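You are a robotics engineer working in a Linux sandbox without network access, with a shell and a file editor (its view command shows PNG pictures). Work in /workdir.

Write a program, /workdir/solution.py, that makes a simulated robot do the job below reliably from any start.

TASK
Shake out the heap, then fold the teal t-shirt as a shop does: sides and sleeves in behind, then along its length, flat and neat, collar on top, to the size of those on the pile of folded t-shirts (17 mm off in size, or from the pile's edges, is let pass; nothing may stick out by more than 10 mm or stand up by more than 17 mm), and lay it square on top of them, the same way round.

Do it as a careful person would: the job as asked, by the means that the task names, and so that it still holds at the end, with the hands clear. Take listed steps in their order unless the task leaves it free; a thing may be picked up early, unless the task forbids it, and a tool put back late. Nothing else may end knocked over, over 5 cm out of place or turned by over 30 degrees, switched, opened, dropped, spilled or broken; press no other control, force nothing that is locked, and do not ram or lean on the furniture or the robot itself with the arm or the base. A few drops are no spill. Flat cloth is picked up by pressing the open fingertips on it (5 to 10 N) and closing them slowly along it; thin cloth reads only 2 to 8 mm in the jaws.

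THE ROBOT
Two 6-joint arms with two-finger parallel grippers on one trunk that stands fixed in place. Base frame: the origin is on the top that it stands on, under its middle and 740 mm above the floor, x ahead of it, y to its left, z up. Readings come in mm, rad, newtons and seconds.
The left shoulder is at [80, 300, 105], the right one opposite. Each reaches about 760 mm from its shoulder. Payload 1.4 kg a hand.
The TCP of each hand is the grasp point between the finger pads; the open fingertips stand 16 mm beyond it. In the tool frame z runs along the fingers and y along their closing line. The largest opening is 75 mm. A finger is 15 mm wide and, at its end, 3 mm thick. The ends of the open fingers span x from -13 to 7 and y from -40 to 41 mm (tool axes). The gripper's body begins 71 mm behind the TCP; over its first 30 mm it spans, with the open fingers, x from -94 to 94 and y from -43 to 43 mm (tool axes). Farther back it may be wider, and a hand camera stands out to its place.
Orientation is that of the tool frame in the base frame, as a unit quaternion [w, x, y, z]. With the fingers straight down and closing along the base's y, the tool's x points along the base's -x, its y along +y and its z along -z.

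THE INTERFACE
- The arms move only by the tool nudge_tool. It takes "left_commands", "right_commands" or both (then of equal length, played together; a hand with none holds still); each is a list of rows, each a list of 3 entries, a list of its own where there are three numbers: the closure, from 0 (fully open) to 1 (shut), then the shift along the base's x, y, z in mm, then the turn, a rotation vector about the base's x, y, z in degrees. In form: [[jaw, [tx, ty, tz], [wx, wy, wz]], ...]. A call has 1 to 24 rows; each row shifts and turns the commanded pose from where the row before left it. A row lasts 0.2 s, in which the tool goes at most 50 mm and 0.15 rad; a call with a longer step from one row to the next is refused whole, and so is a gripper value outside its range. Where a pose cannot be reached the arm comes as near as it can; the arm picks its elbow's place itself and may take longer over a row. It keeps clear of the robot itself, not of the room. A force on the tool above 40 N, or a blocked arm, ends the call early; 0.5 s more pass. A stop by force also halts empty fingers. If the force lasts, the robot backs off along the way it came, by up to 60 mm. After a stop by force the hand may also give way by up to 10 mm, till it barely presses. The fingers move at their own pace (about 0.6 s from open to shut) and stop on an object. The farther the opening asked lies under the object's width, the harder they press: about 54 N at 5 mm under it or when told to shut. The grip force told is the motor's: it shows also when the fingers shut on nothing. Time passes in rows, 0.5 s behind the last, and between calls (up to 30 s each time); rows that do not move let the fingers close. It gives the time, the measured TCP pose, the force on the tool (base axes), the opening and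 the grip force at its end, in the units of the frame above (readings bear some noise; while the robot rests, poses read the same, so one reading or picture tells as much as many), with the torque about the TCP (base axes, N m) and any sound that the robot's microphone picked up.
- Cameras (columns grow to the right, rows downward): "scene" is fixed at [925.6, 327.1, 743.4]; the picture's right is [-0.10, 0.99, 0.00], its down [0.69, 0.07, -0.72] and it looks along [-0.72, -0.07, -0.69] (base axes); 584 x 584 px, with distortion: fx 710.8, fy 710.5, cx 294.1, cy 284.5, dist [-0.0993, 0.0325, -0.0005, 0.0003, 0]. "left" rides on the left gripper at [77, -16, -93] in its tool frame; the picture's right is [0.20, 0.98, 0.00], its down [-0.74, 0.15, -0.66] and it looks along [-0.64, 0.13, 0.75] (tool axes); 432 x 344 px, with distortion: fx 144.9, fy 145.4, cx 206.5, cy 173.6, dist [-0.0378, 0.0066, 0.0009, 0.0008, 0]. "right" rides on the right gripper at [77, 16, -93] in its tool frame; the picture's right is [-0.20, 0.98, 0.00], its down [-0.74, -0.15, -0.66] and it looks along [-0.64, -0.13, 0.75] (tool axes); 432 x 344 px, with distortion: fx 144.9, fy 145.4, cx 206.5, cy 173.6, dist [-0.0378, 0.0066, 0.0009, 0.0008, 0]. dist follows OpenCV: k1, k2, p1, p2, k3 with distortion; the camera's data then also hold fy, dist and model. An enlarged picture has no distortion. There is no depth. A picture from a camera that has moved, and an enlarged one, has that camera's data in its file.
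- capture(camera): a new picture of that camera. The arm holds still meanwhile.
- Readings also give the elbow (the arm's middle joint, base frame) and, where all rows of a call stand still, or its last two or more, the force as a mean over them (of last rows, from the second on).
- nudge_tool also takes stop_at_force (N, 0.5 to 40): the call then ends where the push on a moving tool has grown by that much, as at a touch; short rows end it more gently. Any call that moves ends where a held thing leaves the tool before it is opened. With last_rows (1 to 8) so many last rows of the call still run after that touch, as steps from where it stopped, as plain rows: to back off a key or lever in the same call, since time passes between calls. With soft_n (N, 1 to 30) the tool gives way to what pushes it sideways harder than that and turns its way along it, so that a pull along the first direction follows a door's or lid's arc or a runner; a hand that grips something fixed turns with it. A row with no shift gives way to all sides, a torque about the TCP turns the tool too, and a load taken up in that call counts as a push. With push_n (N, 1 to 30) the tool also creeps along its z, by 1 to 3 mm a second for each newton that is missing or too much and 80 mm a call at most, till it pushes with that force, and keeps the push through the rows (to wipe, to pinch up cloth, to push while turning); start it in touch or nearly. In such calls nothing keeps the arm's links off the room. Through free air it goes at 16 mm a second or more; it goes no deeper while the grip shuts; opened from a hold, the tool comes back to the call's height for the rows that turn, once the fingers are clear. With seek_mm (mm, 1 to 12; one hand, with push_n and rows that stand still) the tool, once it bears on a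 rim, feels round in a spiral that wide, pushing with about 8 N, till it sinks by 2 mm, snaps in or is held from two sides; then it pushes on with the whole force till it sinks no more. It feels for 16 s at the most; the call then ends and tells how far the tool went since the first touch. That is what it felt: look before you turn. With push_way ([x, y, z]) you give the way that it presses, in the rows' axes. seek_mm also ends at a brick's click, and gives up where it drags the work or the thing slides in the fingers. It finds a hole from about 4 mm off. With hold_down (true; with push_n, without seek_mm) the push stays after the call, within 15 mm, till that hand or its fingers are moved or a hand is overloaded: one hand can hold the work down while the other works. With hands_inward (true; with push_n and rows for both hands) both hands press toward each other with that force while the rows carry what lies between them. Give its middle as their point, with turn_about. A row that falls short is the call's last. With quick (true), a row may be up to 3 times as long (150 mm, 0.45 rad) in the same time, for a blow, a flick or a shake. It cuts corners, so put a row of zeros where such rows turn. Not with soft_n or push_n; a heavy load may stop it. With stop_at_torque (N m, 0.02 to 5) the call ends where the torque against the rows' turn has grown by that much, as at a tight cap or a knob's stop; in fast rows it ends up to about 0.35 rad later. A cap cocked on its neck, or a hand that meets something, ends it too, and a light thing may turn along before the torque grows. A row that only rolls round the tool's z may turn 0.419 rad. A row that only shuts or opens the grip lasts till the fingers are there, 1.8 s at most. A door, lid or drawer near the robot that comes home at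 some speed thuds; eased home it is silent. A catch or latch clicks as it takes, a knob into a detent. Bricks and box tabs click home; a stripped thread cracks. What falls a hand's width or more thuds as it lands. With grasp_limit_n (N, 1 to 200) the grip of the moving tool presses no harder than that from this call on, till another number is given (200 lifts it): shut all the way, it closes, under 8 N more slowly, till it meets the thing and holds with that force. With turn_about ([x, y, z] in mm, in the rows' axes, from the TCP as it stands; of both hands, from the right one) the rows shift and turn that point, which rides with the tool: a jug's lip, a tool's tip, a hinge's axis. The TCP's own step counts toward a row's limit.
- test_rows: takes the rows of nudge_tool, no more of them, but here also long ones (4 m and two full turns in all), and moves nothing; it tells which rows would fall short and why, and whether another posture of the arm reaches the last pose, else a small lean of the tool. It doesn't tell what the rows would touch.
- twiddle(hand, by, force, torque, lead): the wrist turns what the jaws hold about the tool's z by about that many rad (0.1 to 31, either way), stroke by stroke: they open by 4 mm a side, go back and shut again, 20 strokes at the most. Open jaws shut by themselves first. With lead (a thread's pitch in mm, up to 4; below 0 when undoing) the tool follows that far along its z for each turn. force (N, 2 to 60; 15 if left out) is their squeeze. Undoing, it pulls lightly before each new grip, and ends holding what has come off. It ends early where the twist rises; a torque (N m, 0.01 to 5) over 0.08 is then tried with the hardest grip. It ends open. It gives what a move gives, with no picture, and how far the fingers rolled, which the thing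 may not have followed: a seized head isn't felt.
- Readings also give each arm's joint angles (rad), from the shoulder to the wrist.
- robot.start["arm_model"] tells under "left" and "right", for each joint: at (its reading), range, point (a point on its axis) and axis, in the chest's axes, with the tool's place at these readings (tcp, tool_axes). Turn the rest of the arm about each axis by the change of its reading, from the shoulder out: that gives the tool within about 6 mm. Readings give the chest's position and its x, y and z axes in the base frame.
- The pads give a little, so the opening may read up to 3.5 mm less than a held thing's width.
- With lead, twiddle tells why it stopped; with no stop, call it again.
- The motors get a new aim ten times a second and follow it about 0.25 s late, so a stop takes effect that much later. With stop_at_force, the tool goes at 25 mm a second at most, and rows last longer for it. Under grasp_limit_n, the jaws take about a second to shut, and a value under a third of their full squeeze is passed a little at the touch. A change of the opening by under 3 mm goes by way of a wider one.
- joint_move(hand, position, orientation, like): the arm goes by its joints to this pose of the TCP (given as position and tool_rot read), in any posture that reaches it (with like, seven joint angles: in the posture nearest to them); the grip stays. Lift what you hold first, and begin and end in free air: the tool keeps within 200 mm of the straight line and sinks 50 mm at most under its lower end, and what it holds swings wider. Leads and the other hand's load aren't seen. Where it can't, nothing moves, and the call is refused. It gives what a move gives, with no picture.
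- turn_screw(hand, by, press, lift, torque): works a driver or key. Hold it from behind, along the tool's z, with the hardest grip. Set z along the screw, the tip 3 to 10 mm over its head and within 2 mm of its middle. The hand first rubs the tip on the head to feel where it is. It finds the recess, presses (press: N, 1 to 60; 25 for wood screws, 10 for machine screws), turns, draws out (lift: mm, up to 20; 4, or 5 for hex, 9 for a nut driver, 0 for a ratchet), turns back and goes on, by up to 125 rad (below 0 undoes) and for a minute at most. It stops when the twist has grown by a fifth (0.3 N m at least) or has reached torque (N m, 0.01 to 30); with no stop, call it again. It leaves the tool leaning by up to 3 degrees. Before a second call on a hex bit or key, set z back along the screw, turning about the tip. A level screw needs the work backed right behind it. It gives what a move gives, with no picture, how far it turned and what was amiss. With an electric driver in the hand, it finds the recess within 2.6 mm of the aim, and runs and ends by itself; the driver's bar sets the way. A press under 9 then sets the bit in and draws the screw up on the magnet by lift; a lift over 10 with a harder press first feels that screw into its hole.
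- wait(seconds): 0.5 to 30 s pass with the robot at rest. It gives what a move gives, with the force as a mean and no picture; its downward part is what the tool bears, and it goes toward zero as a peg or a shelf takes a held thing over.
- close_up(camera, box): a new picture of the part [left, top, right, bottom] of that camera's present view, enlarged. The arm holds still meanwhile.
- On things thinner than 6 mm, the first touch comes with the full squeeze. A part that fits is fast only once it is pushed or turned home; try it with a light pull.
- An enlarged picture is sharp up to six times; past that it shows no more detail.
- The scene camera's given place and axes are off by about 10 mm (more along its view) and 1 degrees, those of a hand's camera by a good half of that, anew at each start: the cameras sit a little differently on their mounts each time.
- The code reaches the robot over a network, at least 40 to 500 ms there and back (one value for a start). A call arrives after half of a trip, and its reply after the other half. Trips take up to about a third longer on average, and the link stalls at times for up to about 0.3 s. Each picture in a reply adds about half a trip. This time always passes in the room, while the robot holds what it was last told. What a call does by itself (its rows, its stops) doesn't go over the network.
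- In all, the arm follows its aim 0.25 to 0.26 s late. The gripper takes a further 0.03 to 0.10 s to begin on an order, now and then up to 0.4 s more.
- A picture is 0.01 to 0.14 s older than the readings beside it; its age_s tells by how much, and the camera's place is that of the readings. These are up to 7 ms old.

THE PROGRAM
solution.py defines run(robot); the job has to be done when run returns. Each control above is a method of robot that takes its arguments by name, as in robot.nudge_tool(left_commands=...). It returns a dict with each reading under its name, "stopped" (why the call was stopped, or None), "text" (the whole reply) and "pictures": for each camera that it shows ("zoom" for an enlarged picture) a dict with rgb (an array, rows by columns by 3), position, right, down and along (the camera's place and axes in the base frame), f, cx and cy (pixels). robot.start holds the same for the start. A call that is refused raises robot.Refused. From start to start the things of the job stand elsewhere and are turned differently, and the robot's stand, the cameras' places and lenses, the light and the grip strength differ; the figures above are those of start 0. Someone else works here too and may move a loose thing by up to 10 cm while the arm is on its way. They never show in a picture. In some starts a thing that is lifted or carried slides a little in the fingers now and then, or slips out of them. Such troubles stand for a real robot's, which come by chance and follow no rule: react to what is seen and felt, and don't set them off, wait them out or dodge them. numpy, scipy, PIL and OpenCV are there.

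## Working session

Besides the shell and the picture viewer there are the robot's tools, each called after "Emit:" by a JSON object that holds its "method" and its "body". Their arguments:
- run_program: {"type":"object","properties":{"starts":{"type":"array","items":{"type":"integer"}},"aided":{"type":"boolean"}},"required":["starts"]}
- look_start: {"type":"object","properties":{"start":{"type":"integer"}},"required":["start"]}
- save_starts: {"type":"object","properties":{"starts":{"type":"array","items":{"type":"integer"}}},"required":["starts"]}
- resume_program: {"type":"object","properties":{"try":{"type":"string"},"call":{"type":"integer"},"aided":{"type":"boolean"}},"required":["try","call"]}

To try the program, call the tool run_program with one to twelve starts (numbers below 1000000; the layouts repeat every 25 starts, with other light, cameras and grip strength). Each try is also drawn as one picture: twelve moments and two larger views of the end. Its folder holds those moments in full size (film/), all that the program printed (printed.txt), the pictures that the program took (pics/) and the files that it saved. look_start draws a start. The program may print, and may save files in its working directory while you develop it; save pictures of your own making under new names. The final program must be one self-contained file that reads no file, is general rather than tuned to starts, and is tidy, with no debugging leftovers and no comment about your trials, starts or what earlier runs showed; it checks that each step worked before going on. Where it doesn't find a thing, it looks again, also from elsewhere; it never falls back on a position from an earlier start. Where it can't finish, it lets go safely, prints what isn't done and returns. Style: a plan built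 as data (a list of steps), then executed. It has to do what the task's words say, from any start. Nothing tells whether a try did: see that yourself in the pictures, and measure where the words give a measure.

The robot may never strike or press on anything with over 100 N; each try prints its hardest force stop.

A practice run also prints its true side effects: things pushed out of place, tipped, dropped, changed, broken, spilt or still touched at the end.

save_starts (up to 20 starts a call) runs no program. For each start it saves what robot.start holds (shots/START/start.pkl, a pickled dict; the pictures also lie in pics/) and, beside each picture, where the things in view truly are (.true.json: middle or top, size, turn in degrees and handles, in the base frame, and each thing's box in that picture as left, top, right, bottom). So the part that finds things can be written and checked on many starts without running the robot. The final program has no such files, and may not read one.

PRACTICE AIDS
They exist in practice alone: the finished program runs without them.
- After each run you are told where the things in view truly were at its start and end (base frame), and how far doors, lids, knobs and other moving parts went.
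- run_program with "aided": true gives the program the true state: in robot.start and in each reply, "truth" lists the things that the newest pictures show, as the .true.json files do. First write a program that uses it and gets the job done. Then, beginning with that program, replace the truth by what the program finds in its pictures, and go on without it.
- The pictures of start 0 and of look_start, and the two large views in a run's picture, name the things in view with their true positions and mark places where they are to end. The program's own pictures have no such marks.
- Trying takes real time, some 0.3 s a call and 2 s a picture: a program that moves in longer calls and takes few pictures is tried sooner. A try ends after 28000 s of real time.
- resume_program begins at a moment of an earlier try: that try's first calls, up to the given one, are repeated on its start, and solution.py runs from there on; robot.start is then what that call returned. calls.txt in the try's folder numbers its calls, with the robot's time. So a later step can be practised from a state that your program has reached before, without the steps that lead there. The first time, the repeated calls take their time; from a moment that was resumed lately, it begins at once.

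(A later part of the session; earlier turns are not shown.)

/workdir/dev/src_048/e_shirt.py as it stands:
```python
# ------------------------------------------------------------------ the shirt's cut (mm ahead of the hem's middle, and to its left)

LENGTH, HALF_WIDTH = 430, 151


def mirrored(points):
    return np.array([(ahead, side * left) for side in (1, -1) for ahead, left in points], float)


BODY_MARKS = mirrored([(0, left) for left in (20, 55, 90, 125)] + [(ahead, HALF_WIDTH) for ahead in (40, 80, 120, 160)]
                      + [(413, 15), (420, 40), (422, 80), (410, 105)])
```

```bash
cd /workdir/dev; cat src/a_model.py src/b_arms.py
```

```text
import collections
import itertools
import math

import cv2
import numpy as np
from scipy.ndimage import map_coordinates
from scipy.spatial.transform import Rotation

HANDS = ('left', 'right')
UP = np.array([0.0, 0.0, 1.0])


class Trouble(Exception):
    """A step went wrong. The hands let go, and the plan goes on from what the cameras show."""


def heading(angle):
    """Level unit vector at an angle in degrees."""
    return np.array([math.cos(math.radians(angle)), math.sin(math.radians(angle)), 0.0])


def bearing(v):
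    return math.degrees(math.atan2(v[1], v[0]))


def wrap(angle, turn=360):
    return (angle + turn / 2) % turn - turn / 2


def level(point, z=0.0):
    return np.array([point[0], point[1], z], float)


def turned(axis, angle):
    return Rotation.from_rotvec(axis * angle, degrees=True).as_matrix()


class Frame:
    """A place and a direction on the table. Called with (ahead, left, up), it gives a point of the base frame."""

    def __init__(self, origin, angle):
        self.origin, self.angle = level(origin), angle
        self.ahead, self.left = heading(angle), heading(angle + 90)

    def __call__(self, ahead, left=0.0, up=0.0):
        return self.origin + self.ahead * ahead + self.left * left + UP * up

    def place(self, points):
        return self.origin[:2] + np.asarray(points) @ np.array([self.ahead[:2], self.left[:2]])

    def local(self, points):
        return (np.asarray(points)[..., :2] - self.origin[:2]) @ np.array([self.ahead[:2], self.left[:2]]).T


# ------------------------------------------------------------------ the arms' geometry (mm, rad)

BASE = {'left': np.array([60.0, 300.0, 105.0]), 'right': np.array([60.0, -300.0, 105.0])}
MIRROR = {'left': -1, 'right': 1}
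UPPER_ARM, ELBOW_OFFSET, FOREARM, WRIST = 264.0, 60.0, 245.0, 74.0
TCP = np.array([44.5, 0.0, 166.0])      # from the wrist's hub, in tool axes
TIP = np.array([-1.0, 0.0, 16.0])       # middle between the fingertips, from the TCP
LOW = np.array([-2.58, -0.75, 0.45, -1.536, -1.535, -2.059])
HIGH = np.array([2.58, 2.059, 3.054, 1.536, 1.535, 2.059])
HAND_BALLS = np.array(                  # x, y, z from the TCP and radius: body, camera and open fingers
    [[-45, 0, -150, 36], [-45, 0, -110, 36], [-72, 0, -84, 30], [-15, 0, -80, 28], [-25, 0, -42, 22], [0, 0, -5, 20],
     [15, 6, -112, 14], [48, 11, -108, 14], [80, 16, -103, 22]]
    + [[x, side * y, z, radius] for side in (-1, 1)
       for x, y, z, radius in ([-68, 52, -76, 28], [-15, 54, -76, 28], [-25, 48, -42, 22], [-6, 40, -8, 15])], float)
RADII = np.r_[55, 52, 52, 58, 78, 30, 30, 30, 30, 40, 50, 42, 44, HAND_BALLS[:, 3]]
ABOVE_FINGERS = np.r_[[True] * 13, HAND_BALLS[:, 2] < -60]
BASE_RADIUS, POST_RADIUS = 62, 35       # of an arm's base and of the post at the origin
FOOT = np.array([42.0, 102.0, 45.0])    # how far the plate under an arm's base counts as reaching
ROOM = 30                               # kept between the robot's parts


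def attitude(yaw, tilt=0.0):
    """Tool axes for pinching up a ridge that runs along yaw, with the fingers tilted toward it."""
    return Rotation.from_euler('ZY', [yaw, -tilt], degrees=True).as_matrix() @ np.diag([-1.0, 1.0, -1.0])


def ridge_of(axes):
    return bearing(np.cross(axes[:, 1], UP))


def chain(hand, q):
    """TCP, tool axes and the centres of the balls that cover the arm, for joints of any leading shape."""
    a, b, c, d, e, f = np.moveaxis(np.asarray(q, float)[..., None], -2, 0)
    out = np.concatenate([np.cos(a), np.sin(a), 0 * a], -1)
    side = np.concatenate([-np.sin(a), np.cos(a), 0 * a], -1)

    def way(angle):
        return out * np.sin(angle) + UP * np.cos(angle)

    def between(start, end, shares):
        return start[..., None, :] + (end - start)[..., None, :] * shares[:, None]

    shoulder = BASE[hand] + 20 * out
    elbow = shoulder + UPPER_ARM * way(b)
    bend = elbow + ELBOW_OFFSET * way(b + c - math.pi / 2)
    wrist = bend + FOREARM * way(b + c)
    x, z = way(b + c + d + math.pi / 2), way(b + c + d)
    hub = wrist + WRIST * z
    motors = np.stack([wrist + 12 * z, hub, hub - 62 * x], -2)
    y, z = side * np.cos(e) + z * np.sin(e), z * np.cos(e) - side * np.sin(e)
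    x, y = x * np.cos(f) + y * np.sin(f), y * np.cos(f) - x * np.sin(f)
    axes = np.stack([x, y, z], -1)
    tcp = hub + axes @ TCP
    balls = [between(shoulder, elbow, np.arange(2, 6) / 5), between(bend, wrist, np.r_[0.08, 0.4:1:5j]), motors,
             tcp[..., None, :] + (HAND_BALLS[:, :3] * [1, MIRROR[hand], 1]) @ np.swapaxes(axes, -1, -2)]
    return tcp, axes, np.concatenate(balls, -2)


def fingertips(hand, q):
    tcp, axes, _ = chain(hand, q)
    return tcp + axes @ TIP


def gaps(first, second):
    """For each ball of one arm, the room to the other arm."""
    distance = np.linalg.norm(first[..., :, None, :] - second[..., None, :, :], axis=-1)
    return (distance - RADII[:, None] - RADII).min(-1)


def outside_box(beyond):
    """How far points lie outside a box, from how far they lie beyond its faces along each of its axes."""
    return np.linalg.norm(np.maximum(beyond, 0), axis=-1) + np.minimum(beyond.max(-1), 0)


def own_gaps(hand, balls):
    """For each ball of the hand, the room to its own upper arm, base and foot, and to the post."""
    hand_balls = balls[..., 10:, :]
    upper_arm = (np.linalg.norm(hand_balls[..., None, :] - balls[..., None, :4, :], axis=-1) - RADII[:4]).min(-1)
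    from_base = hand_balls - BASE[hand]
    base = np.hypot(np.linalg.norm(from_base[..., :2], axis=-1), np.maximum(0, from_base[..., 2])) - BASE_RADIUS
    foot = outside_box(np.abs(hand_balls - level(BASE[hand])) - FOOT)
    post = np.linalg.norm(hand_balls[..., :2], axis=-1) - POST_RADIUS
    return np.minimum.reduce([upper_arm, base, foot, post]) - RADII[10:]


def firmness(yaw, lean, tilt, swing):
    """Weights on turns about a ridge along yaw, about the closing line and about the vertical."""
    return np.array([lean * heading(yaw), tilt * heading(yaw + 90), swing * UP])


class Planner:
    """Finds postures ({hand: joints}) that keep the arms clear of each other, of the table and of the pile."""

    def __init__(self):
        self.pile = None

    def settle(self, joints, goals, inertia):
        """Joints that best meet the goals, from the given ones on, and the cost that is left.

        A goal is (fingertip point, tool axes, firmness). Hands without a goal stay and are kept clear of."""
        moved = [hand for hand in HANDS if hand in goals]
        before = np.concatenate([joints[hand] for hand in moved])
        parked = {hand: chain(hand, joints[hand])[2] for hand in joints if hand not in goals}
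        low, high = np.tile(LOW, len(moved)) + 0.12, np.tile(HIGH, len(moved)) - 0.12

        def misfit(x):
            parts, balls = [inertia * (x - before), 400 * (x - np.clip(x, low, high))], dict(parked)
            for i, hand in enumerate(moved):
                point, wanted, weights = goals[hand]
                tcp, axes, balls[hand] = chain(hand, x[:, 6 * i:6 * i + 6])
                turn = Rotation.from_matrix(axes @ wanted.T).as_rotvec()
                body, radii = balls[hand][:, ABOVE_FINGERS], RADII[ABOVE_FINGERS]
                parts += [2 * (tcp + axes @ TIP - point), turn @ weights.T,
                          np.maximum(0, ROOM - own_gaps(hand, balls[hand])),
                          0.5 * np.maximum(0, min(point[2], 45) + 15 + radii - body[..., 2])]
                if self.pile:
                    parts.append(np.maximum(0, 22 + radii - self.pile.distance(body)))
            if len(balls) == 2:
                parts.append(np.maximum(0, ROOM - gaps(balls['left'], balls['right'])))
            return np.concatenate(parts, 1)

        x, unit = before.copy(), np.eye(len(before))
        for _ in range(40):
            errors = misfit(np.vstack([x, x + 1e-5 * unit]))
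            slope = (errors[1:] - errors[0]).T / 1e-5
            steps = [-np.linalg.solve(slope.T @ slope + damping * unit, slope.T @ errors[0])
                     for damping in (1, 30, 1e3, 3e4, 1e6)]
            trials = x + np.array([step * 0.4 / max(np.abs(step).max(), 0.4) for step in steps] + [0 * x])
            costs = (misfit(trials) ** 2).sum(1)
            x = trials[costs.argmin()]
            if costs[-1] - costs.min() < 0.002 + 0.001 * costs.min():
                break
        return dict(joints, **{hand: x[6 * i:6 * i + 6] for i, hand in enumerate(moved)}), costs.min()

    def stance(self, joints, grips, swing):
        """Joints with level fingertips over each grip (point, ridge yaw, tilt), and their cost."""
        joints, goals = dict(joints), {}
        for hand, (point, yaw, tilt) in grips.items():
            toward = point - BASE[hand]
            far = np.clip((np.hypot(*toward[:2]) - 200) / 450, 0, 1)
            roll = math.radians(np.clip(wrap(bearing(toward) - yaw), -105, 105))
            joints[hand] = np.array([math.radians(bearing(toward)), 1.2 * far, 2.2 - 1.5 * far, 0.9 - 0.4 * far, 0, roll])
            goals[hand] = (point, attitude(yaw, tilt), firmness(yaw, 200, 8, swing))
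        joints = self.settle(joints, {hand: (point + 30 * UP, *rest) for hand, (point, *rest) in goals.items()}, 0.1)[0]
        joints, cost = self.settle(joints, goals, 0.1)
        return self.shifted(joints, {hand: goals[hand][0] for hand in goals}), cost

    def shifted(self, joints, points):
        """The same attitudes with the fingertips at other points, the closing lines level."""
        goals = {}
        for hand, point in points.items():
            axes = chain(hand, joints[hand])[1]
            yaw = ridge_of(axes)
            tilt = math.degrees(math.atan2(axes[:, 2] @ heading(yaw), -axes[2, 2]))
            goals[hand] = (point, attitude(yaw, tilt), firmness(yaw, 200, 30, 60))
        return self.settle(joints, goals, 1)[0]

    def route(self, joints, ways, step, leans=None, turn=0.0):
        """Joints that take the fingertips through the ways' points, in steps of that length, and their mean cost.

        Two hands turn with the line between them, one hand by `turn` degrees. At each point the fingers lean
        by `leans` degrees to the left of that line (from the right hand to the left one), if they can."""
        hands = list(ways)
        points = {hand: np.array([fingertips(hand, joints[hand]), *ways[hand]]) for hand in hands}
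        start = {hand: chain(hand, joints[hand])[1] for hand in hands}
        legs = np.max([np.linalg.norm(np.diff(points[hand], axis=0), axis=1) for hand in hands], 0)
        marks = np.r_[0, np.cumsum(legs + 1e-6)]
        stops = np.linspace(0, marks[-1], math.ceil(marks[-1] / step) + 1)
        track = {hand: np.stack([np.interp(stops, marks, column) for column in points[hand].T], 1) for hand in hands}
        if len(hands) == 2:
            across = track['left'] - track['right']
            line = np.degrees(np.unwrap(np.arctan2(across[:, 1], across[:, 0])))
        else:
            line = ridge_of(start[hands[0]]) + turn * stops / stops[-1]
        lean = {}
        for hand in hands:
            fingers = start[hand][:, 2]
            now = math.degrees(math.atan2(fingers @ heading(line[0] + 90), -fingers[2]))
            lean[hand] = np.interp(stops, marks, np.r_[now, leans or np.zeros(len(legs))]) - now
        stages, total = [], 0.0
        for i in range(1, len(stops)):
            goals = {hand: (track[hand][i],
                            turned(heading(line[i]), lean[hand][i]) @ turned(UP, line[i] - line[0]) @ start[hand],
                            firmness(line[i], 8, 20, 20)) for hand in hands}
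            joints, cost = self.settle(joints, goals, 4)
            stages.append({hand: joints[hand] for hand in hands})
            total += cost
        return stages, total / len(stages)

    def best_stance(self, joints, grips, ways, leans=None, swing=30):
        """Of the ways to stand over the grips (point, ridge yaw), the one that best suits what follows, and its cost."""
        options = {}
        for hand, (point, yaw) in grips.items():
            tried = [(self.stance({}, {hand: (point, yaw + flip, tilt)}, swing)[1], yaw + flip, tilt)
                     for flip in (0, 180) for tilt in (-15, 5, 30)]
            options[hand] = [(point, yaw, tilt) for cost, yaw, tilt in tried if cost < min(tried)[0] + 90]
        found = []
        for choice in itertools.product(*options.values()):
            posture, cost = self.stance(joints, dict(zip(grips, choice)), swing)
            if all(max(np.abs(posture[hand] - other[hand]).max() for hand in grips) > 0.15 for other, _ in found):
                found.append((posture, cost + self.route(posture, ways, 90, leans)[1]))
        return min(found, key=lambda option: option[1])
# ------------------------------------------------------------------ moving the arms

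STIFFNESS = np.array([80, 80, 80, 10, 10, 10.0])                 # N m per rad
FRICTION = np.array([0.006, 0.015, 0.017, 0.021, 0.010, 0.016])  # rad by which a joint trails its command
SAG = np.array([0, -0.002, 0.005, 0, 0, 0])
SHUT, HALF_OPEN, WIDE_OPEN = 1.0, 0.5, 0.0
EMPTY = 0.7                                                      # mm that shut fingers read with no cloth in them


def lookout(hand, yaw):
    """High, folded posture in which the hand's camera looks down on the table."""
    return np.array([yaw, -0.24, 1.12, 1.44, -0.2 * MIRROR[hand], 1.95 * MIRROR[hand]])


def pressing(hand, q, force):
    """What the soft joints must be told beyond q for the fingertips to press straight down with that force."""
    heights = fingertips(hand, np.vstack([q, q + 1e-5 * np.eye(6)]))[:, 2]
    return -force * (heights[1:] - heights[0]) / 1e-2 / STIFFNESS


class Arms:
    """Both arms, driven by their joints through the rows of nudge_tool."""

    def __init__(self, robot):
        self.robot, self.reply, self.planner = robot, robot.start, Planner()
        self.offset = {hand: np.zeros(6) for hand in HANDS}      # true joints less read joints
        self.joints = {hand: self.measured(hand) for hand in HANDS}
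        self.command = dict(self.joints)
        self.trend = {hand: np.zeros(6) for hand in HANDS}       # the way in which each joint last moved
        self.jaw = dict.fromkeys(HANDS, WIDE_OPEN)

    def measured(self, hand):
        a, sign = self.reply[hand + '_joint angles'], MIRROR[hand]
        return np.array([sign * a[0], a[1], a[3], a[4], sign * (a[5] - math.pi / 2), sign * a[6]]) + self.offset[hand]

    def tip(self, hand):
        return fingertips(hand, self.joints[hand])

    def opening(self, hand):
        return self.reply[hand + '_opening']

    def holds(self, hand):
        return self.jaw[hand] == SHUT and self.opening(hand) > EMPTY

    def anchor(self):
        """Make the commanded poses known, since rows only tell changes."""
        for hand in HANDS:
            q, sign = np.clip(self.command[hand], LOW + 0.03, HIGH - 0.03), MIRROR[hand]
            tcp, axes, _ = chain(hand, q)
            like = [sign * q[0], q[1], 0.0, q[2], q[3], sign * q[4] + math.pi / 2, sign * q[5]]
            try:
                self.reply = self.robot.joint_move(
                    hand=hand, position=tcp.tolist(), like=[float(angle) for angle in like],
                    orientation=np.roll(Rotation.from_matrix(axes).as_quat(), 1).tolist())
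                self.command[hand] = q
            except self.robot.Refused:
                continue

    def play(self, stages, jaw=None, force=0.0, quick=False):
        """Go through the stages ({hand: joints}). Jaw and downward force are one value, or one for each stage."""
        hands, rows = list(stages[0]), []
        was = {hand: self.measured(hand) for hand in hands}
        last = {hand: self.command[hand] for hand in hands}
        for stage, closure, push in zip(stages, np.broadcast_to(jaw, len(stages)), np.broadcast_to(force, len(stages))):
            aim = {}
            for hand, q in stage.items():
                if q is not self.joints[hand]:
                    self.trend[hand] = np.clip(self.trend[hand] + (q - was[hand]) / 0.006, -1, 1)
                self.joints[hand] = was[hand] = q
                self.jaw[hand] = self.jaw[hand] if closure is None else float(closure)
                aim[hand] = np.clip(q - self.offset[hand] + FRICTION * self.trend[hand] - SAG + pressing(hand, q, push),
                                    LOW + 0.01, HIGH - 0.01)
            rows += self.split(last, aim, 3 if quick else 1)
            last = aim
        for first in range(0, len(rows), 24):
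            self.send(rows[first:first + 24], quick)

    def split(self, last, aim, pace):
        """Rows ({hand: (joints, row)}) from one command to the next, none too long."""
        for count in itertools.count(1):
            steps, longest = {}, 0.0
            for hand in aim:
                q = np.linspace(last[hand], aim[hand], count + 1)
                tcp, axes, _ = chain(hand, q)
                shifts = np.diff(tcp, axis=0)
                turns = Rotation.from_matrix(axes[1:] @ np.swapaxes(axes[:-1], 1, 2)).as_rotvec()
                longest = max(longest, np.linalg.norm(shifts, axis=1).max() / 49, np.linalg.norm(turns, axis=1).max() / 0.147)
                steps[hand] = [(at, [self.jaw[hand], shift.tolist(), np.degrees(turn).tolist()])
                               for at, shift, turn in zip(q[1:], shifts, turns)]
            if longest <= pace:
                return [{hand: steps[hand][i] for hand in aim} for i in range(count)]

    def send(self, rows, quick):
        commands = {hand + '_commands': [row[hand][1] for row in rows] for hand in rows[0]}
        try:
            self.reply = self.robot.nudge_tool(**commands, quick=quick)
        except self.robot.Refused as refusal:
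            self.joints = {hand: self.measured(hand) for hand in HANDS}
            raise Trouble(f'a move was refused: {refusal}') from None
        self.command.update({hand: rows[-1][hand][0] for hand in rows[0]})
        trace_move(self, rows)  #dev
        if self.reply['stopped'] or any(words in self.reply['text'] for words in ('out of reach', 'commanded pose is now')):
            for hand in rows[0]:
                self.joints[hand] = self.measured(hand)
                self.command[hand] = self.joints[hand] - self.offset[hand]
            raise Trouble(self.reply['stopped'] or 'an arm fell short')

    def grip(self, hands, jaw):
        self.play([{hand: self.joints[hand] for hand in hands}], jaw)

    def carry(self, ways, step=20, leans=None, turn=0.0, quick=False):
        """Take the fingertips through the ways' points, `step` mm to a row."""
        self.play(self.planner.route(self.joints, ways, step, leans, turn)[0], quick=quick)

    def travel(self, goals, jaw=None):
        """Take empty hands to other postures: directly or folded up, at once or in turn, whichever is clear."""
        def folded(q):
            return np.array([q[0], -0.2, 1.25, 1.35, 0.0, q[5]])

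        options, count = {}, 15
        for hand in HANDS:
            start, end = self.joints[hand], goals.get(hand)
            vias = [[], [folded(end)], [folded(start)], [folded(start), folded(end)]] if hand in goals else [[]]
            options[hand] = []
            for via in vias:
                corners = np.array([start, *via, goals.get(hand, start)])
                marks = np.r_[0, np.cumsum(np.abs(np.diff(corners, axis=0)).max(1) + 1e-6)]
                path = np.stack([np.interp(np.linspace(0, marks[-1], count), marks, column) for column in corners.T], 1)
                balls = chain(hand, path)[2]
                clear = (balls[..., 2] - RADII).min(1)
                risk = max(0, min(clear[0], clear[-1], 130) - 5 - clear.min()) + max(0, 20 - own_gaps(hand, balls).min())
                options[hand].append((path, balls, marks[-1], 0.2 * risk))
        along, wait, done = np.arange(count), np.zeros(count, int), np.full(count, count - 1)
        timings = [(along, along), (np.r_[along, done], np.r_[wait, along]), (np.r_[wait, along], np.r_[along, done])]
        ranked = []
        for left, right, (i, j) in itertools.product(options['left'], options['right'], timings):
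            room = gaps(left[1][i], right[1][j]).min(1)
            length = max(left[2], right[2]) if len(i) == count else left[2] + right[2]
            ranked.append((length + left[3] + right[3] + 0.2 * max(0, min(40, room[0], room[-1]) - room.min()),
                           {'left': left[0][i], 'right': right[0][j]}))
        paths = min(ranked, key=lambda option: option[0])[1]
        self.play([{hand: paths[hand][i] for hand in goals} for i in range(1, len(paths['left']))], jaw)

    def press(self, points, force):
        """From just above, set the fingertips on the points and press, without pushing sideways."""
        joints, stages = self.joints, []
        for height in (20, 12, 6, 1, -2):
            joints = self.planner.shifted(joints, {hand: point + UP * (height + 7 * abs(chain(hand, joints[hand])[1][2, 0]))
                                                   for hand, point in points.items()})
            stages.append({hand: joints[hand] for hand in points})
        self.play(stages + stages[-1:] * 2, force=np.array([0, 0, 0, 0, 0.2, 0.6, 1]) * force)

    def shut(self, drifts, force, rows):
        """Close the pressing fingers slowly along the cloth, while each hand moves by its drift."""
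        hands = list(drifts)
        stages = [{hand: self.joints[hand] for hand in hands}] * rows
        if np.any(list(drifts.values())):
            end = self.planner.shifted(self.joints, {hand: self.tip(hand) + drifts[hand] for hand in hands})
            stages = [{hand: self.joints[hand] + share * (end[hand] - self.joints[hand]) for hand in hands}
                      for share in np.linspace(0, 1, rows + 1)[1:]]
        self.play(stages, np.linspace(self.jaw[hands[0]], SHUT, rows + 1)[1:], force * np.linspace(1.05, 0.8, rows))
        self.play(stages[-1:], SHUT, force * 0.8)

    def release(self, hands, wipes=None, jaw=HALF_OPEN):
        """Open, stroke the pinched ridge flat by the wipes, if any, and rise."""
        self.grip(hands, jaw)
        start = {hand: (self.tip(hand), chain(hand, self.joints[hand])[1]) for hand in hands}
        strokes = [(share, 0) for share in (0.25, 0.5, 0.75, 1)] if wipes else []
        joints, stages = self.joints, []
        for share, rise in strokes + [(1, 20), (1, 45), (1, 80)]:
            goals = {hand: (tip + UP * rise + (share * wipes[hand] if wipes else 0), axes, 8 * np.eye(3))
                     for hand, (tip, axes) in start.items()}
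            joints = self.planner.settle(joints, goals, 2)[0]
            stages.append({hand: joints[hand] for hand in hands})
        self.play(stages)
```

```bash
cd /workdir/dev; cat src/c_eyes.py src/d_things.py src/e_shirt.py
```

```text
# ------------------------------------------------------------------ seeing

CELL = 2.0                              # mm to a cell of the table's map; its columns run along x, its rows along y
MAP_CORNER = np.array([-100.0, -700.0])
MAP = MAP_CORNER + CELL * np.stack(np.meshgrid(np.arange(480), np.arange(700)), -1)
FINGER_APEX = np.array([5.5, 0.0, 16.0])                 # the point of the shut fingers, as their camera sees it
SPREADS = np.r_[np.radians([0.8, 0.8, 0.8, 2, 2, 2]), [3.5] * 3, [0.01] * 3]   # of joint offsets and camera mounts


def to_cells(points):
    return (np.asarray(points)[..., :2] - MAP_CORNER) / CELL


def filled(outline):
    cells = np.round(to_cells(outline) * 16).astype(np.int32)
    return cv2.fillPoly(np.zeros(MAP.shape[:2], np.uint8), [cells], 1, shift=4) > 0


def grown(mask, by):
    """The mask, grown by so many mm, or shrunk if that is below zero."""
    return depth_in(~mask) <= by if by > 0 else depth_in(mask) > -by


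def depth_in(mask):
    """How many mm each cell lies inside the mask."""
    return cv2.distanceTransform(mask.astype(np.uint8), cv2.DIST_L2, 5).clip(0, 1e4) * CELL


def agreed(shown, seen):
    """The cells that show something in every view that sees them."""
    return (shown | ~seen).all(0) & seen.any(0)


def outline_of(mask):
    """Outline of the mask's largest piece, in mm."""
    pieces = cv2.findContours(mask.astype(np.uint8), cv2.RETR_EXTERNAL, cv2.CHAIN_APPROX_NONE)[0]
    return MAP_CORNER + CELL * max(pieces, key=cv2.contourArea)[:, 0]


class View:
    """A picture of a hand's camera, with the joints as they read and the camera's place on the tool."""

    def __init__(self, hand, picture, joints, opening):
        self.hand, self.rgb, self.joints, self.opening = hand, picture['rgb'], joints, opening
        self.lens = np.array([[picture['f'], 0, picture['cx']], [0, picture.get('fy', picture['f']), picture['cy']], [0, 0, 1]])
        self.distortion = np.array(picture.get('dist', np.zeros(5)), float)
        tcp, axes, _ = chain(hand, joints)
        self.mount = axes.T @ (np.array(picture['position']) - tcp)
        self.aim = axes.T @ np.array([picture['right'], picture['down'], picture['along']]).T
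        self.position, self.axes = self.pose(np.zeros(12))
        self.balls = []                 # of the arms, where they may hide the table

    def pose(self, errors):
        """The camera's place and axes, given the joints' offsets and the errors of its mount."""
        tcp, axes, _ = chain(self.hand, self.joints + errors[:6])
        return tcp + axes @ (self.mount + errors[6:9]), axes @ self.aim @ Rotation.from_rotvec(errors[9:]).as_matrix()

    def rays(self, pixels):
        flat = cv2.undistortPoints(np.array(pixels, float).reshape(-1, 1, 2), self.lens, self.distortion)[:, 0]
        rays = np.c_[flat, np.ones(len(flat))]
        return rays / np.linalg.norm(rays, axis=1, keepdims=True)

    def hidden(self, x, y):
        """Whether the gripper hides these directions."""
        return (y > -0.17) & (np.abs(x) < self.opening / 190 + np.minimum(0.66, 0.19 + 0.74 * y))

    def pixels(self, points):
        """Where points show in the picture, and whether they do."""
        local = (points - self.position) @ self.axes
        x, y = (np.clip(local[..., i] / np.maximum(local[..., 2], 1e-3), -2, 2) for i in (0, 1))
        k1, k2, p1, p2, _ = self.distortion
        square = x * x + y * y
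        scale = 1 + k1 * square + k2 * square ** 2
        bent = np.stack([x * scale + 2 * p1 * x * y + p2 * (square + 2 * x * x),
                         y * scale + 2 * p2 * x * y + p1 * (square + 2 * y * y)], -1)
        pixels = bent * np.diag(self.lens)[:2] + self.lens[:2, 2]
        inside = (pixels > 1).all(-1) & (pixels < np.array(self.rgb.shape[1::-1]) - 2).all(-1)
        return pixels.astype(np.float32), inside & ~self.hidden(x, y)

    def from_above(self, height):
        """The logarithm of the picture, laid on the map at that height, and the cells that it shows."""
        pixels, seen = self.pixels(np.dstack([MAP, np.full(MAP.shape[:2], float(height))]))
        rays = np.dstack([MAP, np.full(MAP.shape[:2], float(height))])[seen] - self.position
        rays /= np.linalg.norm(rays, axis=1, keepdims=True)
        clear = np.ones(len(rays), bool)
        for centre, radius in self.balls:
            toward = centre - self.position
            clear &= rays @ toward < math.sqrt(max(0, toward @ toward - radius ** 2))
        seen[seen] = clear
        rgb = cv2.remap(self.rgb.astype(np.float32), pixels, None, cv2.INTER_LINEAR)
        return np.log(cv2.GaussianBlur(rgb, (0, 0), 0.7) + 8), seen


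def matching_rays(views):
    """Rays (view, other view, ray, other ray) to the features that two views share."""
    sift, features, found = cv2.SIFT_create(contrastThreshold=0.012), [], []
    for view in views:
        points, marks = sift.detectAndCompute(cv2.cvtColor(view.rgb, cv2.COLOR_RGB2GRAY), None)
        rays = view.rays([point.pt for point in points])
        free = ~view.hidden(rays[:, 0] / rays[:, 2], rays[:, 1] / rays[:, 2])
        features.append((rays[free], marks[free]))
    for i, j in itertools.combinations(range(len(views)), 2):
        for best, second in cv2.BFMatcher().knnMatch(features[i][1], features[j][1], k=2):
            first, other = features[i][0][best.queryIdx], features[j][0][best.trainIdx]
            if best.distance < 0.8 * second.distance and np.linalg.norm(first - other) > 0.04:
                found.append((i, j, first, other))
    return [np.array(column) for column in zip(*found)]


def apex_ray(views):
    """Ray to the point of the shut fingers: the dark wedge that stays in place through all the views."""
    view = views[0]
    tcp, axes, _ = chain(view.hand, view.joints)
    column, row = np.round(view.pixels(tcp + axes @ FINGER_APEX)[0]).astype(int)
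    brightest = np.max([each.rgb.mean(2) for each in views], 0).astype(np.float32)
    down, across = np.mgrid[-8:17, -12:13]
    wedge = np.clip(np.maximum(np.abs(across) - 1.8 - 0.33 * down, -down) + 0.5, 0, 1).astype(np.float32)
    scores = cv2.matchTemplate(brightest[row - 22:row + 31, column - 26:column + 27], wedge, cv2.TM_CCOEFF_NORMED)
    peak = cv2.minMaxLoc(cv2.resize(scores, None, fx=5, fy=5, interpolation=cv2.INTER_CUBIC))[3]
    return view.rays([(np.array(peak) - 2) / 5 + [column - 14, row - 14]])[0]


def calibrated(views):
    """For each hand, the errors of its joints and its camera's mount with which the views agree best."""
    first, second, rays, other_rays = matching_rays(views)
    shut = {hand: [view for view in views if view.hand == hand and view.opening < 5] for hand in HANDS}
    apex = {hand: apex_ray(shut[hand]) for hand in HANDS}

    def misfit(x):
        errors = dict(zip(HANDS, x[:24].reshape(2, 12) * SPREADS))
        places, axes = (np.array(part) for part in zip(*(view.pose(errors[view.hand]) for view in views)))
        axes = axes @ Rotation.from_rotvec(x[24:].reshape(-1, 3) * 0.003).as_matrix()
        base = places[second] - places[first]
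        base /= np.linalg.norm(base, axis=1, keepdims=True) + 1
        a, b = np.einsum('nij,nj->ni', axes[first], rays), np.einsum('nij,nj->ni', axes[second], other_rays)
        across, other_across = np.cross(base, a), np.cross(base, b)
        parts = [(across * b).sum(1) / np.sqrt((across ** 2 + other_across ** 2).sum(1) + 1e-3)]
        for hand in HANDS:
            view, error = shut[hand][0], errors[hand]
            ray = view.aim @ Rotation.from_rotvec(error[9:]).apply(apex[hand])
            parts.append(np.cross(ray, FINGER_APEX - view.mount - error[6:9]))
        return np.concatenate(parts)

    x = np.zeros(24 + 3 * len(views))
    unit = np.eye(len(x))
    for tolerance in np.repeat([0.05, 0.02, 0.008, 0.004, 0.002], 3):
        errors = misfit(x)
        slope = np.stack([(misfit(x + 1e-3 * step) - errors) / 1e-3 for step in unit], 1)
        weights = (tolerance / (tolerance ** 2 + errors ** 2)) ** 2
        weights[-6:] = 1
        x -= np.linalg.solve(slope.T @ (slope * weights[:, None]) + unit, slope.T @ (weights * errors) + x)
    trace('calibration', len(rays), (np.abs(errors) < 0.003).sum(), np.round(x[:24], 1), np.abs(x[24:]).max().round(1))  #dev
    return dict(zip(HANDS, x[:24].reshape(2, 12) * SPREADS))


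def wood_of(views):
    """Logarithm of the table top's colour: the commonest warm one within reach."""
    samples = []
    for view in views:
        tone, seen = view.from_above(0)
        tone = tone[seen & (np.linalg.norm(MAP - [400, 0], axis=-1) < 300)]
        samples.append(tone[tone[:, 0] > tone[:, 1] + 0.12])
    return np.median(np.concatenate(samples), 0)


class Eyes:
    """The cameras on the hands."""

    def __init__(self, arms):
        self.arms, self.robot = arms, arms.robot
        self.errors = {hand: np.zeros(12) for hand in HANDS}
        self.wood = {}

    def view(self, hand, picture):
        arms = self.arms
        view = View(hand, picture, arms.measured(hand) - arms.offset[hand], arms.opening(hand))
        view.position, view.axes = view.pose(self.errors[hand])
        for arm in HANDS:
            balls = list(zip(chain(arm, arms.measured(arm))[2], RADII))
            view.balls += [(BASE[arm] - 40 * UP, 70)] + (balls[:10] if arm == hand else balls)
        return view

    def look(self, hand):
        return self.view(hand, self.robot.capture(camera=hand)['pictures'][hand])

    def look_closely(self, view, points):
        """An enlarged picture of the part of a view that holds the points."""
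        pixels, size = view.pixels(points)[0], np.array(view.rgb.shape[1::-1])
        low = np.clip(pixels.min(0), 0, size - 40)
        high = np.clip(pixels.max(0), low + 39, size)
        reply = self.robot.close_up(camera=view.hand, box=[int(edge) for edge in (*low, *high)])
        return self.view(view.hand, reply['pictures']['zoom'])

    def colours(self, views, height):
        """For each view and cell at that height, how much redder, yellower and lighter than the wood; NaN if unseen."""
        maps = []
        for view in views:
            tone, seen = view.from_above(height)
            red, green, blue = np.moveaxis(np.where(seen[..., None], tone - self.wood[view.hand], np.nan), -1, 0)
            maps.append([red - green, green - blue, green])
        return np.moveaxis(np.array(maps), 1, 0)

    def calibrate(self):
        """Look around from several postures and work out how the joints and the cameras are off. Gives the views."""
        arms = self.arms
        views = [self.look(hand) for hand in HANDS]
        arms.anchor()
        for yaws in ((-0.65, -0.25), (-0.2, 0.2), (0.25, 0.65)):
            arms.travel({hand: lookout(hand, yaw) for hand, yaw in zip(HANDS, yaws)}, SHUT)
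            views += [self.look(hand) for hand in HANDS]
        working = {hand: (np.array([330.0, -130.0 * MIRROR[hand], 150.0]), 25 * MIRROR[hand], 10) for hand in HANDS}
        arms.travel(arms.planner.stance(arms.joints, working, 30)[0])
        views += [self.look(hand) for hand in HANDS]
        self.errors = calibrated(views)
        for view in views:
            view.position, view.axes = view.pose(self.errors[view.hand])
        for hand in HANDS:
            arms.offset[hand] = self.errors[hand][:6]
            arms.joints[hand] = arms.joints[hand] + arms.offset[hand]
            self.wood[hand] = wood_of([view for view in views if view.hand == hand])
        return views[2:8]
# ------------------------------------------------------------------ the things on the table

def signed_depth(mask):
    """How many mm each cell lies inside the mask's edge; below zero outside it."""
    return np.where(mask, depth_in(mask) - CELL / 2, CELL / 2 - depth_in(~mask))


def sample(field, points):
    """A map's values at points of any leading shape."""
    cells = np.moveaxis(to_cells(points), -1, 0)
    return map_coordinates(field.astype(np.float32), cells[::-1].reshape(2, -1), order=1, mode='nearest').reshape(cells.shape[1:])


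def free_top(eyes, views):
    """The part of the table that is bare, or has only the shirt on it."""
    red, yellow, _ = eyes.colours(views, 0)
    bare = ((np.abs(red) < 0.12) & (np.abs(yellow) < 0.14)) | ((red < -0.5) & (yellow > -0.5))
    top = grown(grown(2 * bare.sum(0) > np.isfinite(red).sum(0), 24), -36)
    clear = np.min([np.linalg.norm(MAP - BASE[hand][:2], axis=-1) for hand in HANDS], 0) > 100
    return grown(filled(outline_of(top)), 12) & clear & (MAP[..., 0] > 70)


def box_of(mask, angle):
    """Middle, length and width of the mask along about that direction, from its straight sides."""
    points = outline_of(mask)
    for _ in range(3):
        frame = Frame(points.mean(0), angle)
        along, across = frame.local(points).T
        middle = np.abs(along - (along.min() + along.max()) / 2) < 0.36 * np.ptp(along)
        sides = [middle & (sign * across > 0) for sign in (1, -1)]
        angle += math.degrees(np.mean([np.polyfit(along[side], across[side], 1)[0] for side in sides]))
    left, right = (np.median(across[side]) for side in sides)
    back, front = np.percentile(along, [4, 99.5])
    return Frame(frame((back + front) / 2, (left + right) / 2), angle), front - back + CELL, left - right + CELL


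class Pile:
    """The folded shirts: the height of the top one's edge, its size, and a frame in its middle that points to the collar."""

    def __init__(self, eyes, views, height=None):
        def warmth(z):
            red, yellow, _ = eyes.colours(views, z)
            return yellow + np.maximum(red, yellow)     # red is cut off in bright pictures

        def agreement(z):
            shown = warmth(z) / half
            both = near & (np.isfinite(shown).sum(0) > 1)
            return (agreed(shown > 1, np.isfinite(shown)) & both).sum() / (1 + ((shown > 1).any(0) & both).sum())

        warm = warmth(height or 30)
        core = grown(np.nansum(warm.clip(-0.2, 0.45), 0) > 0.2 * np.isfinite(warm).sum(0), -24)
        if core.sum() * CELL ** 2 < 6000:
            raise Trouble('the pile is not in sight')
        core = filled(outline_of(core))
        near = grown(core, 70)
        half = np.array([np.nanmedian(np.r_[each[core], 0.5]) for each in warm])[:, None, None] / 2
        self.height = height or max(range(20, 56, 4), key=agreement)
        warm = warmth(self.height)
        self.mask = filled(outline_of(agreed(warm > half, np.isfinite(warm)) & near))
        _, (first, second), angle = cv2.minAreaRect(outline_of(self.mask).astype(np.float32))
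        angle += 90 * (second > first)
        frame, length, width = box_of(self.mask, angle)
        ends = frame.local(MAP[self.mask])
        ends = ends[np.abs(ends[:, 0]) > length / 2 - 14, 0]
        self.frame, self.length, self.width = box_of(self.mask, frame.angle + 180 * (np.sign(ends).sum() > 0))

    def distance(self, points):
        """How far points lie outside the pile."""
        local = np.concatenate([np.abs(self.frame.local(points)), points[..., 2:]], -1)
        return outside_box(local - [self.length / 2 + 8, self.width / 2 + 8, self.height + 8])


class Cloth:
    """The teal shirt as the views show it from above."""

    def __init__(self, eyes, views, height):
        red, yellow, light = eyes.colours(views, height)
        seen = np.isfinite(red)
        teal = agreed((red < -0.36) & (yellow > -0.5), seen) & grown(agreed((red < -0.5) & (yellow > -0.5), seen), 6)
        if grown(teal, -6).sum() * CELL ** 2 < 4000:
            raise Trouble('the shirt is not in sight')
        whole = outline_of(grown(grown(teal, -4), 24))
        hull = grown(filled(cv2.convexHull(whole.astype(np.float32))[:, 0]), -24)
        paler = agreed((red < -0.14) | ((yellow > 0.3) & (red < 0.02)), seen) & hull
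        self.outline = outline_of(grown(grown(teal | paler, -3), 3) & grown(hull, 12))
        self.mask = filled(self.outline)
        self.depth = signed_depth(self.mask)
        self.area, self.middle = self.mask.sum() * CELL ** 2, MAP[self.mask].mean(0)
        self.whole = not (grown(self.mask, 8) & ~seen.any(0)).any()
        printed = grown(grown(paler & agreed(red > -0.45, seen) & (self.depth > 10), -5), 5)
        self.print = MAP[printed].mean(0) if printed.sum() * CELL ** 2 > 2000 else None

    def footing(self, spots, yaw):
        """How far inside the cloth both half-open fingertips stand at these spots, for a ridge along yaw."""
        return np.min([sample(self.depth, spots + Frame((0, 0), yaw)(along, across)[:2])
                       for along in (-7, 7) for across in (-19, 19)], 0)

    def hold_near(self, point, yaw, margin=8):
        """The place nearest to the point where the fingers can pinch a ridge along yaw."""
        spots = MAP[self.depth > 0]
        lack = np.maximum(0, margin - self.footing(spots, yaw))
        return spots[(np.linalg.norm(spots - point[:2], axis=1) + 8 * lack).argmin()]

    def ends(self):
        """The two points of the outline that lie farthest apart."""
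        hull = cv2.convexHull(self.outline.astype(np.float32))[:, 0].astype(float)
        return max(itertools.combinations(hull, 2), key=lambda pair: np.linalg.norm(pair[0] - pair[1]))

    def fitted(self, frame, points):
        """The frame, moved so that its points lie on the outline, and how far inside it each of them then lies."""
        def misfit(x):
            return sample(self.depth, Frame(x[:2], x[2] / 4).place(points))

        x = np.array([*frame.origin[:2], 4 * frame.angle])
        for tolerance in np.repeat([25, 10, 4], 4):
            errors = misfit(x)
            slope = np.stack([(misfit(x + step) - misfit(x - step)) / 4 for step in 2 * np.eye(3)], 1)
            weights = 1 / (1 + (errors / tolerance) ** 2)
            x -= np.linalg.solve(slope.T @ (slope * weights[:, None]) + 0.05 * np.eye(3), slope.T @ (weights * errors))
        return Frame(x[:2], x[2] / 4), misfit(x)
# ------------------------------------------------------------------ how the shirt lies
# The shirt's frame has its origin between the collar's points and looks away from the hem. Marks are (ahead, left) in mm.

HALF_WIDTH, SLEEVE_SPAN, PRINT_AT = 155, 470, -155
SHORTEST = 380                          # from the hem to the collar's points, for the shirt to count as laid out


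def mirrored(marks):
    """Marks on the left side, and back again on the right side."""
    return np.array([(ahead, side * left) for side in (1, -1) for ahead, left in marks[::side]], float)


COLLAR_MARKS = mirrored([(-9, 15), (-3, 42), (-11, 70)])


def hem_marks(half):
    return mirrored([(0, left) for left in (15, 45, 75, 105)] + [(ahead, half) for ahead in (35, 60, 85, 110)])


def extent(cloth, frame, half=70):
    """Where the cloth begins and ends along the frame's axis."""
    ahead, left = frame.local(cloth.outline).T
    near = ahead[np.abs(left) < half]
    return (np.percentile(near, 15), near.max()) if len(near) else (0, 0)


def hem_of(cloth):
    """A frame on the hem's middle and half the hem's width, if the hem and both its corners lie flat."""
    found = []
    for angle in range(0, 360, 4):
        ahead, left = Frame((0, 0), angle).local(cloth.outline).T
        back = np.percentile(ahead, 3)
        sides = left[(ahead > back + 35) & (ahead < back + 100)]
        if ahead.max() - back > 220 and abs(np.ptp(sides) / 2 - HALF_WIDTH) < 18:
            half = np.ptp(sides) / 2 - 3
            frame = Frame(Frame((0, 0), angle)(back, (sides.min() + sides.max()) / 2), angle)
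            found.append((np.abs(sample(cloth.depth, frame.place(hem_marks(half)))).mean(), half, frame))
    if found:
        _, half, frame = min(found, key=lambda option: option[0])
        frame, misfit = cloth.fitted(frame, hem_marks(half))
        trace('  hem?', round(half), _f(misfit))  #dev
        if np.percentile(np.abs(misfit), 85) < 9:
            return frame, half
    return None


def flat_shirt(cloth):
    """The shirt's frame, if it lies flat from the hem to the collar, either way up."""
    hem = hem_of(cloth)
    if hem:
        frame, half = hem
        length = extent(cloth, frame)[1]
        sides = mirrored([(ahead - length, half) for ahead in (40, 80, 120)])
        shirt, misfit = cloth.fitted(Frame(frame(length), frame.angle),
                                     np.r_[COLLAR_MARKS, mirrored([(-25, 98), (-38, 124)]), sides])
        trace('  flat?', round(length), _f(misfit), cloth.print is not None and _f(shirt.local(cloth.print)))  #dev
        if length > SHORTEST and np.percentile(np.abs(misfit), 80) < 12:
            return shirt
    return None


def face_up(cloth, shirt):
    """Whether the print shows in its place on the chest."""
    return cloth.print is not None and (np.abs(shirt.local(cloth.print) - [PRINT_AT, 0]) < [40, 24]).all()
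```

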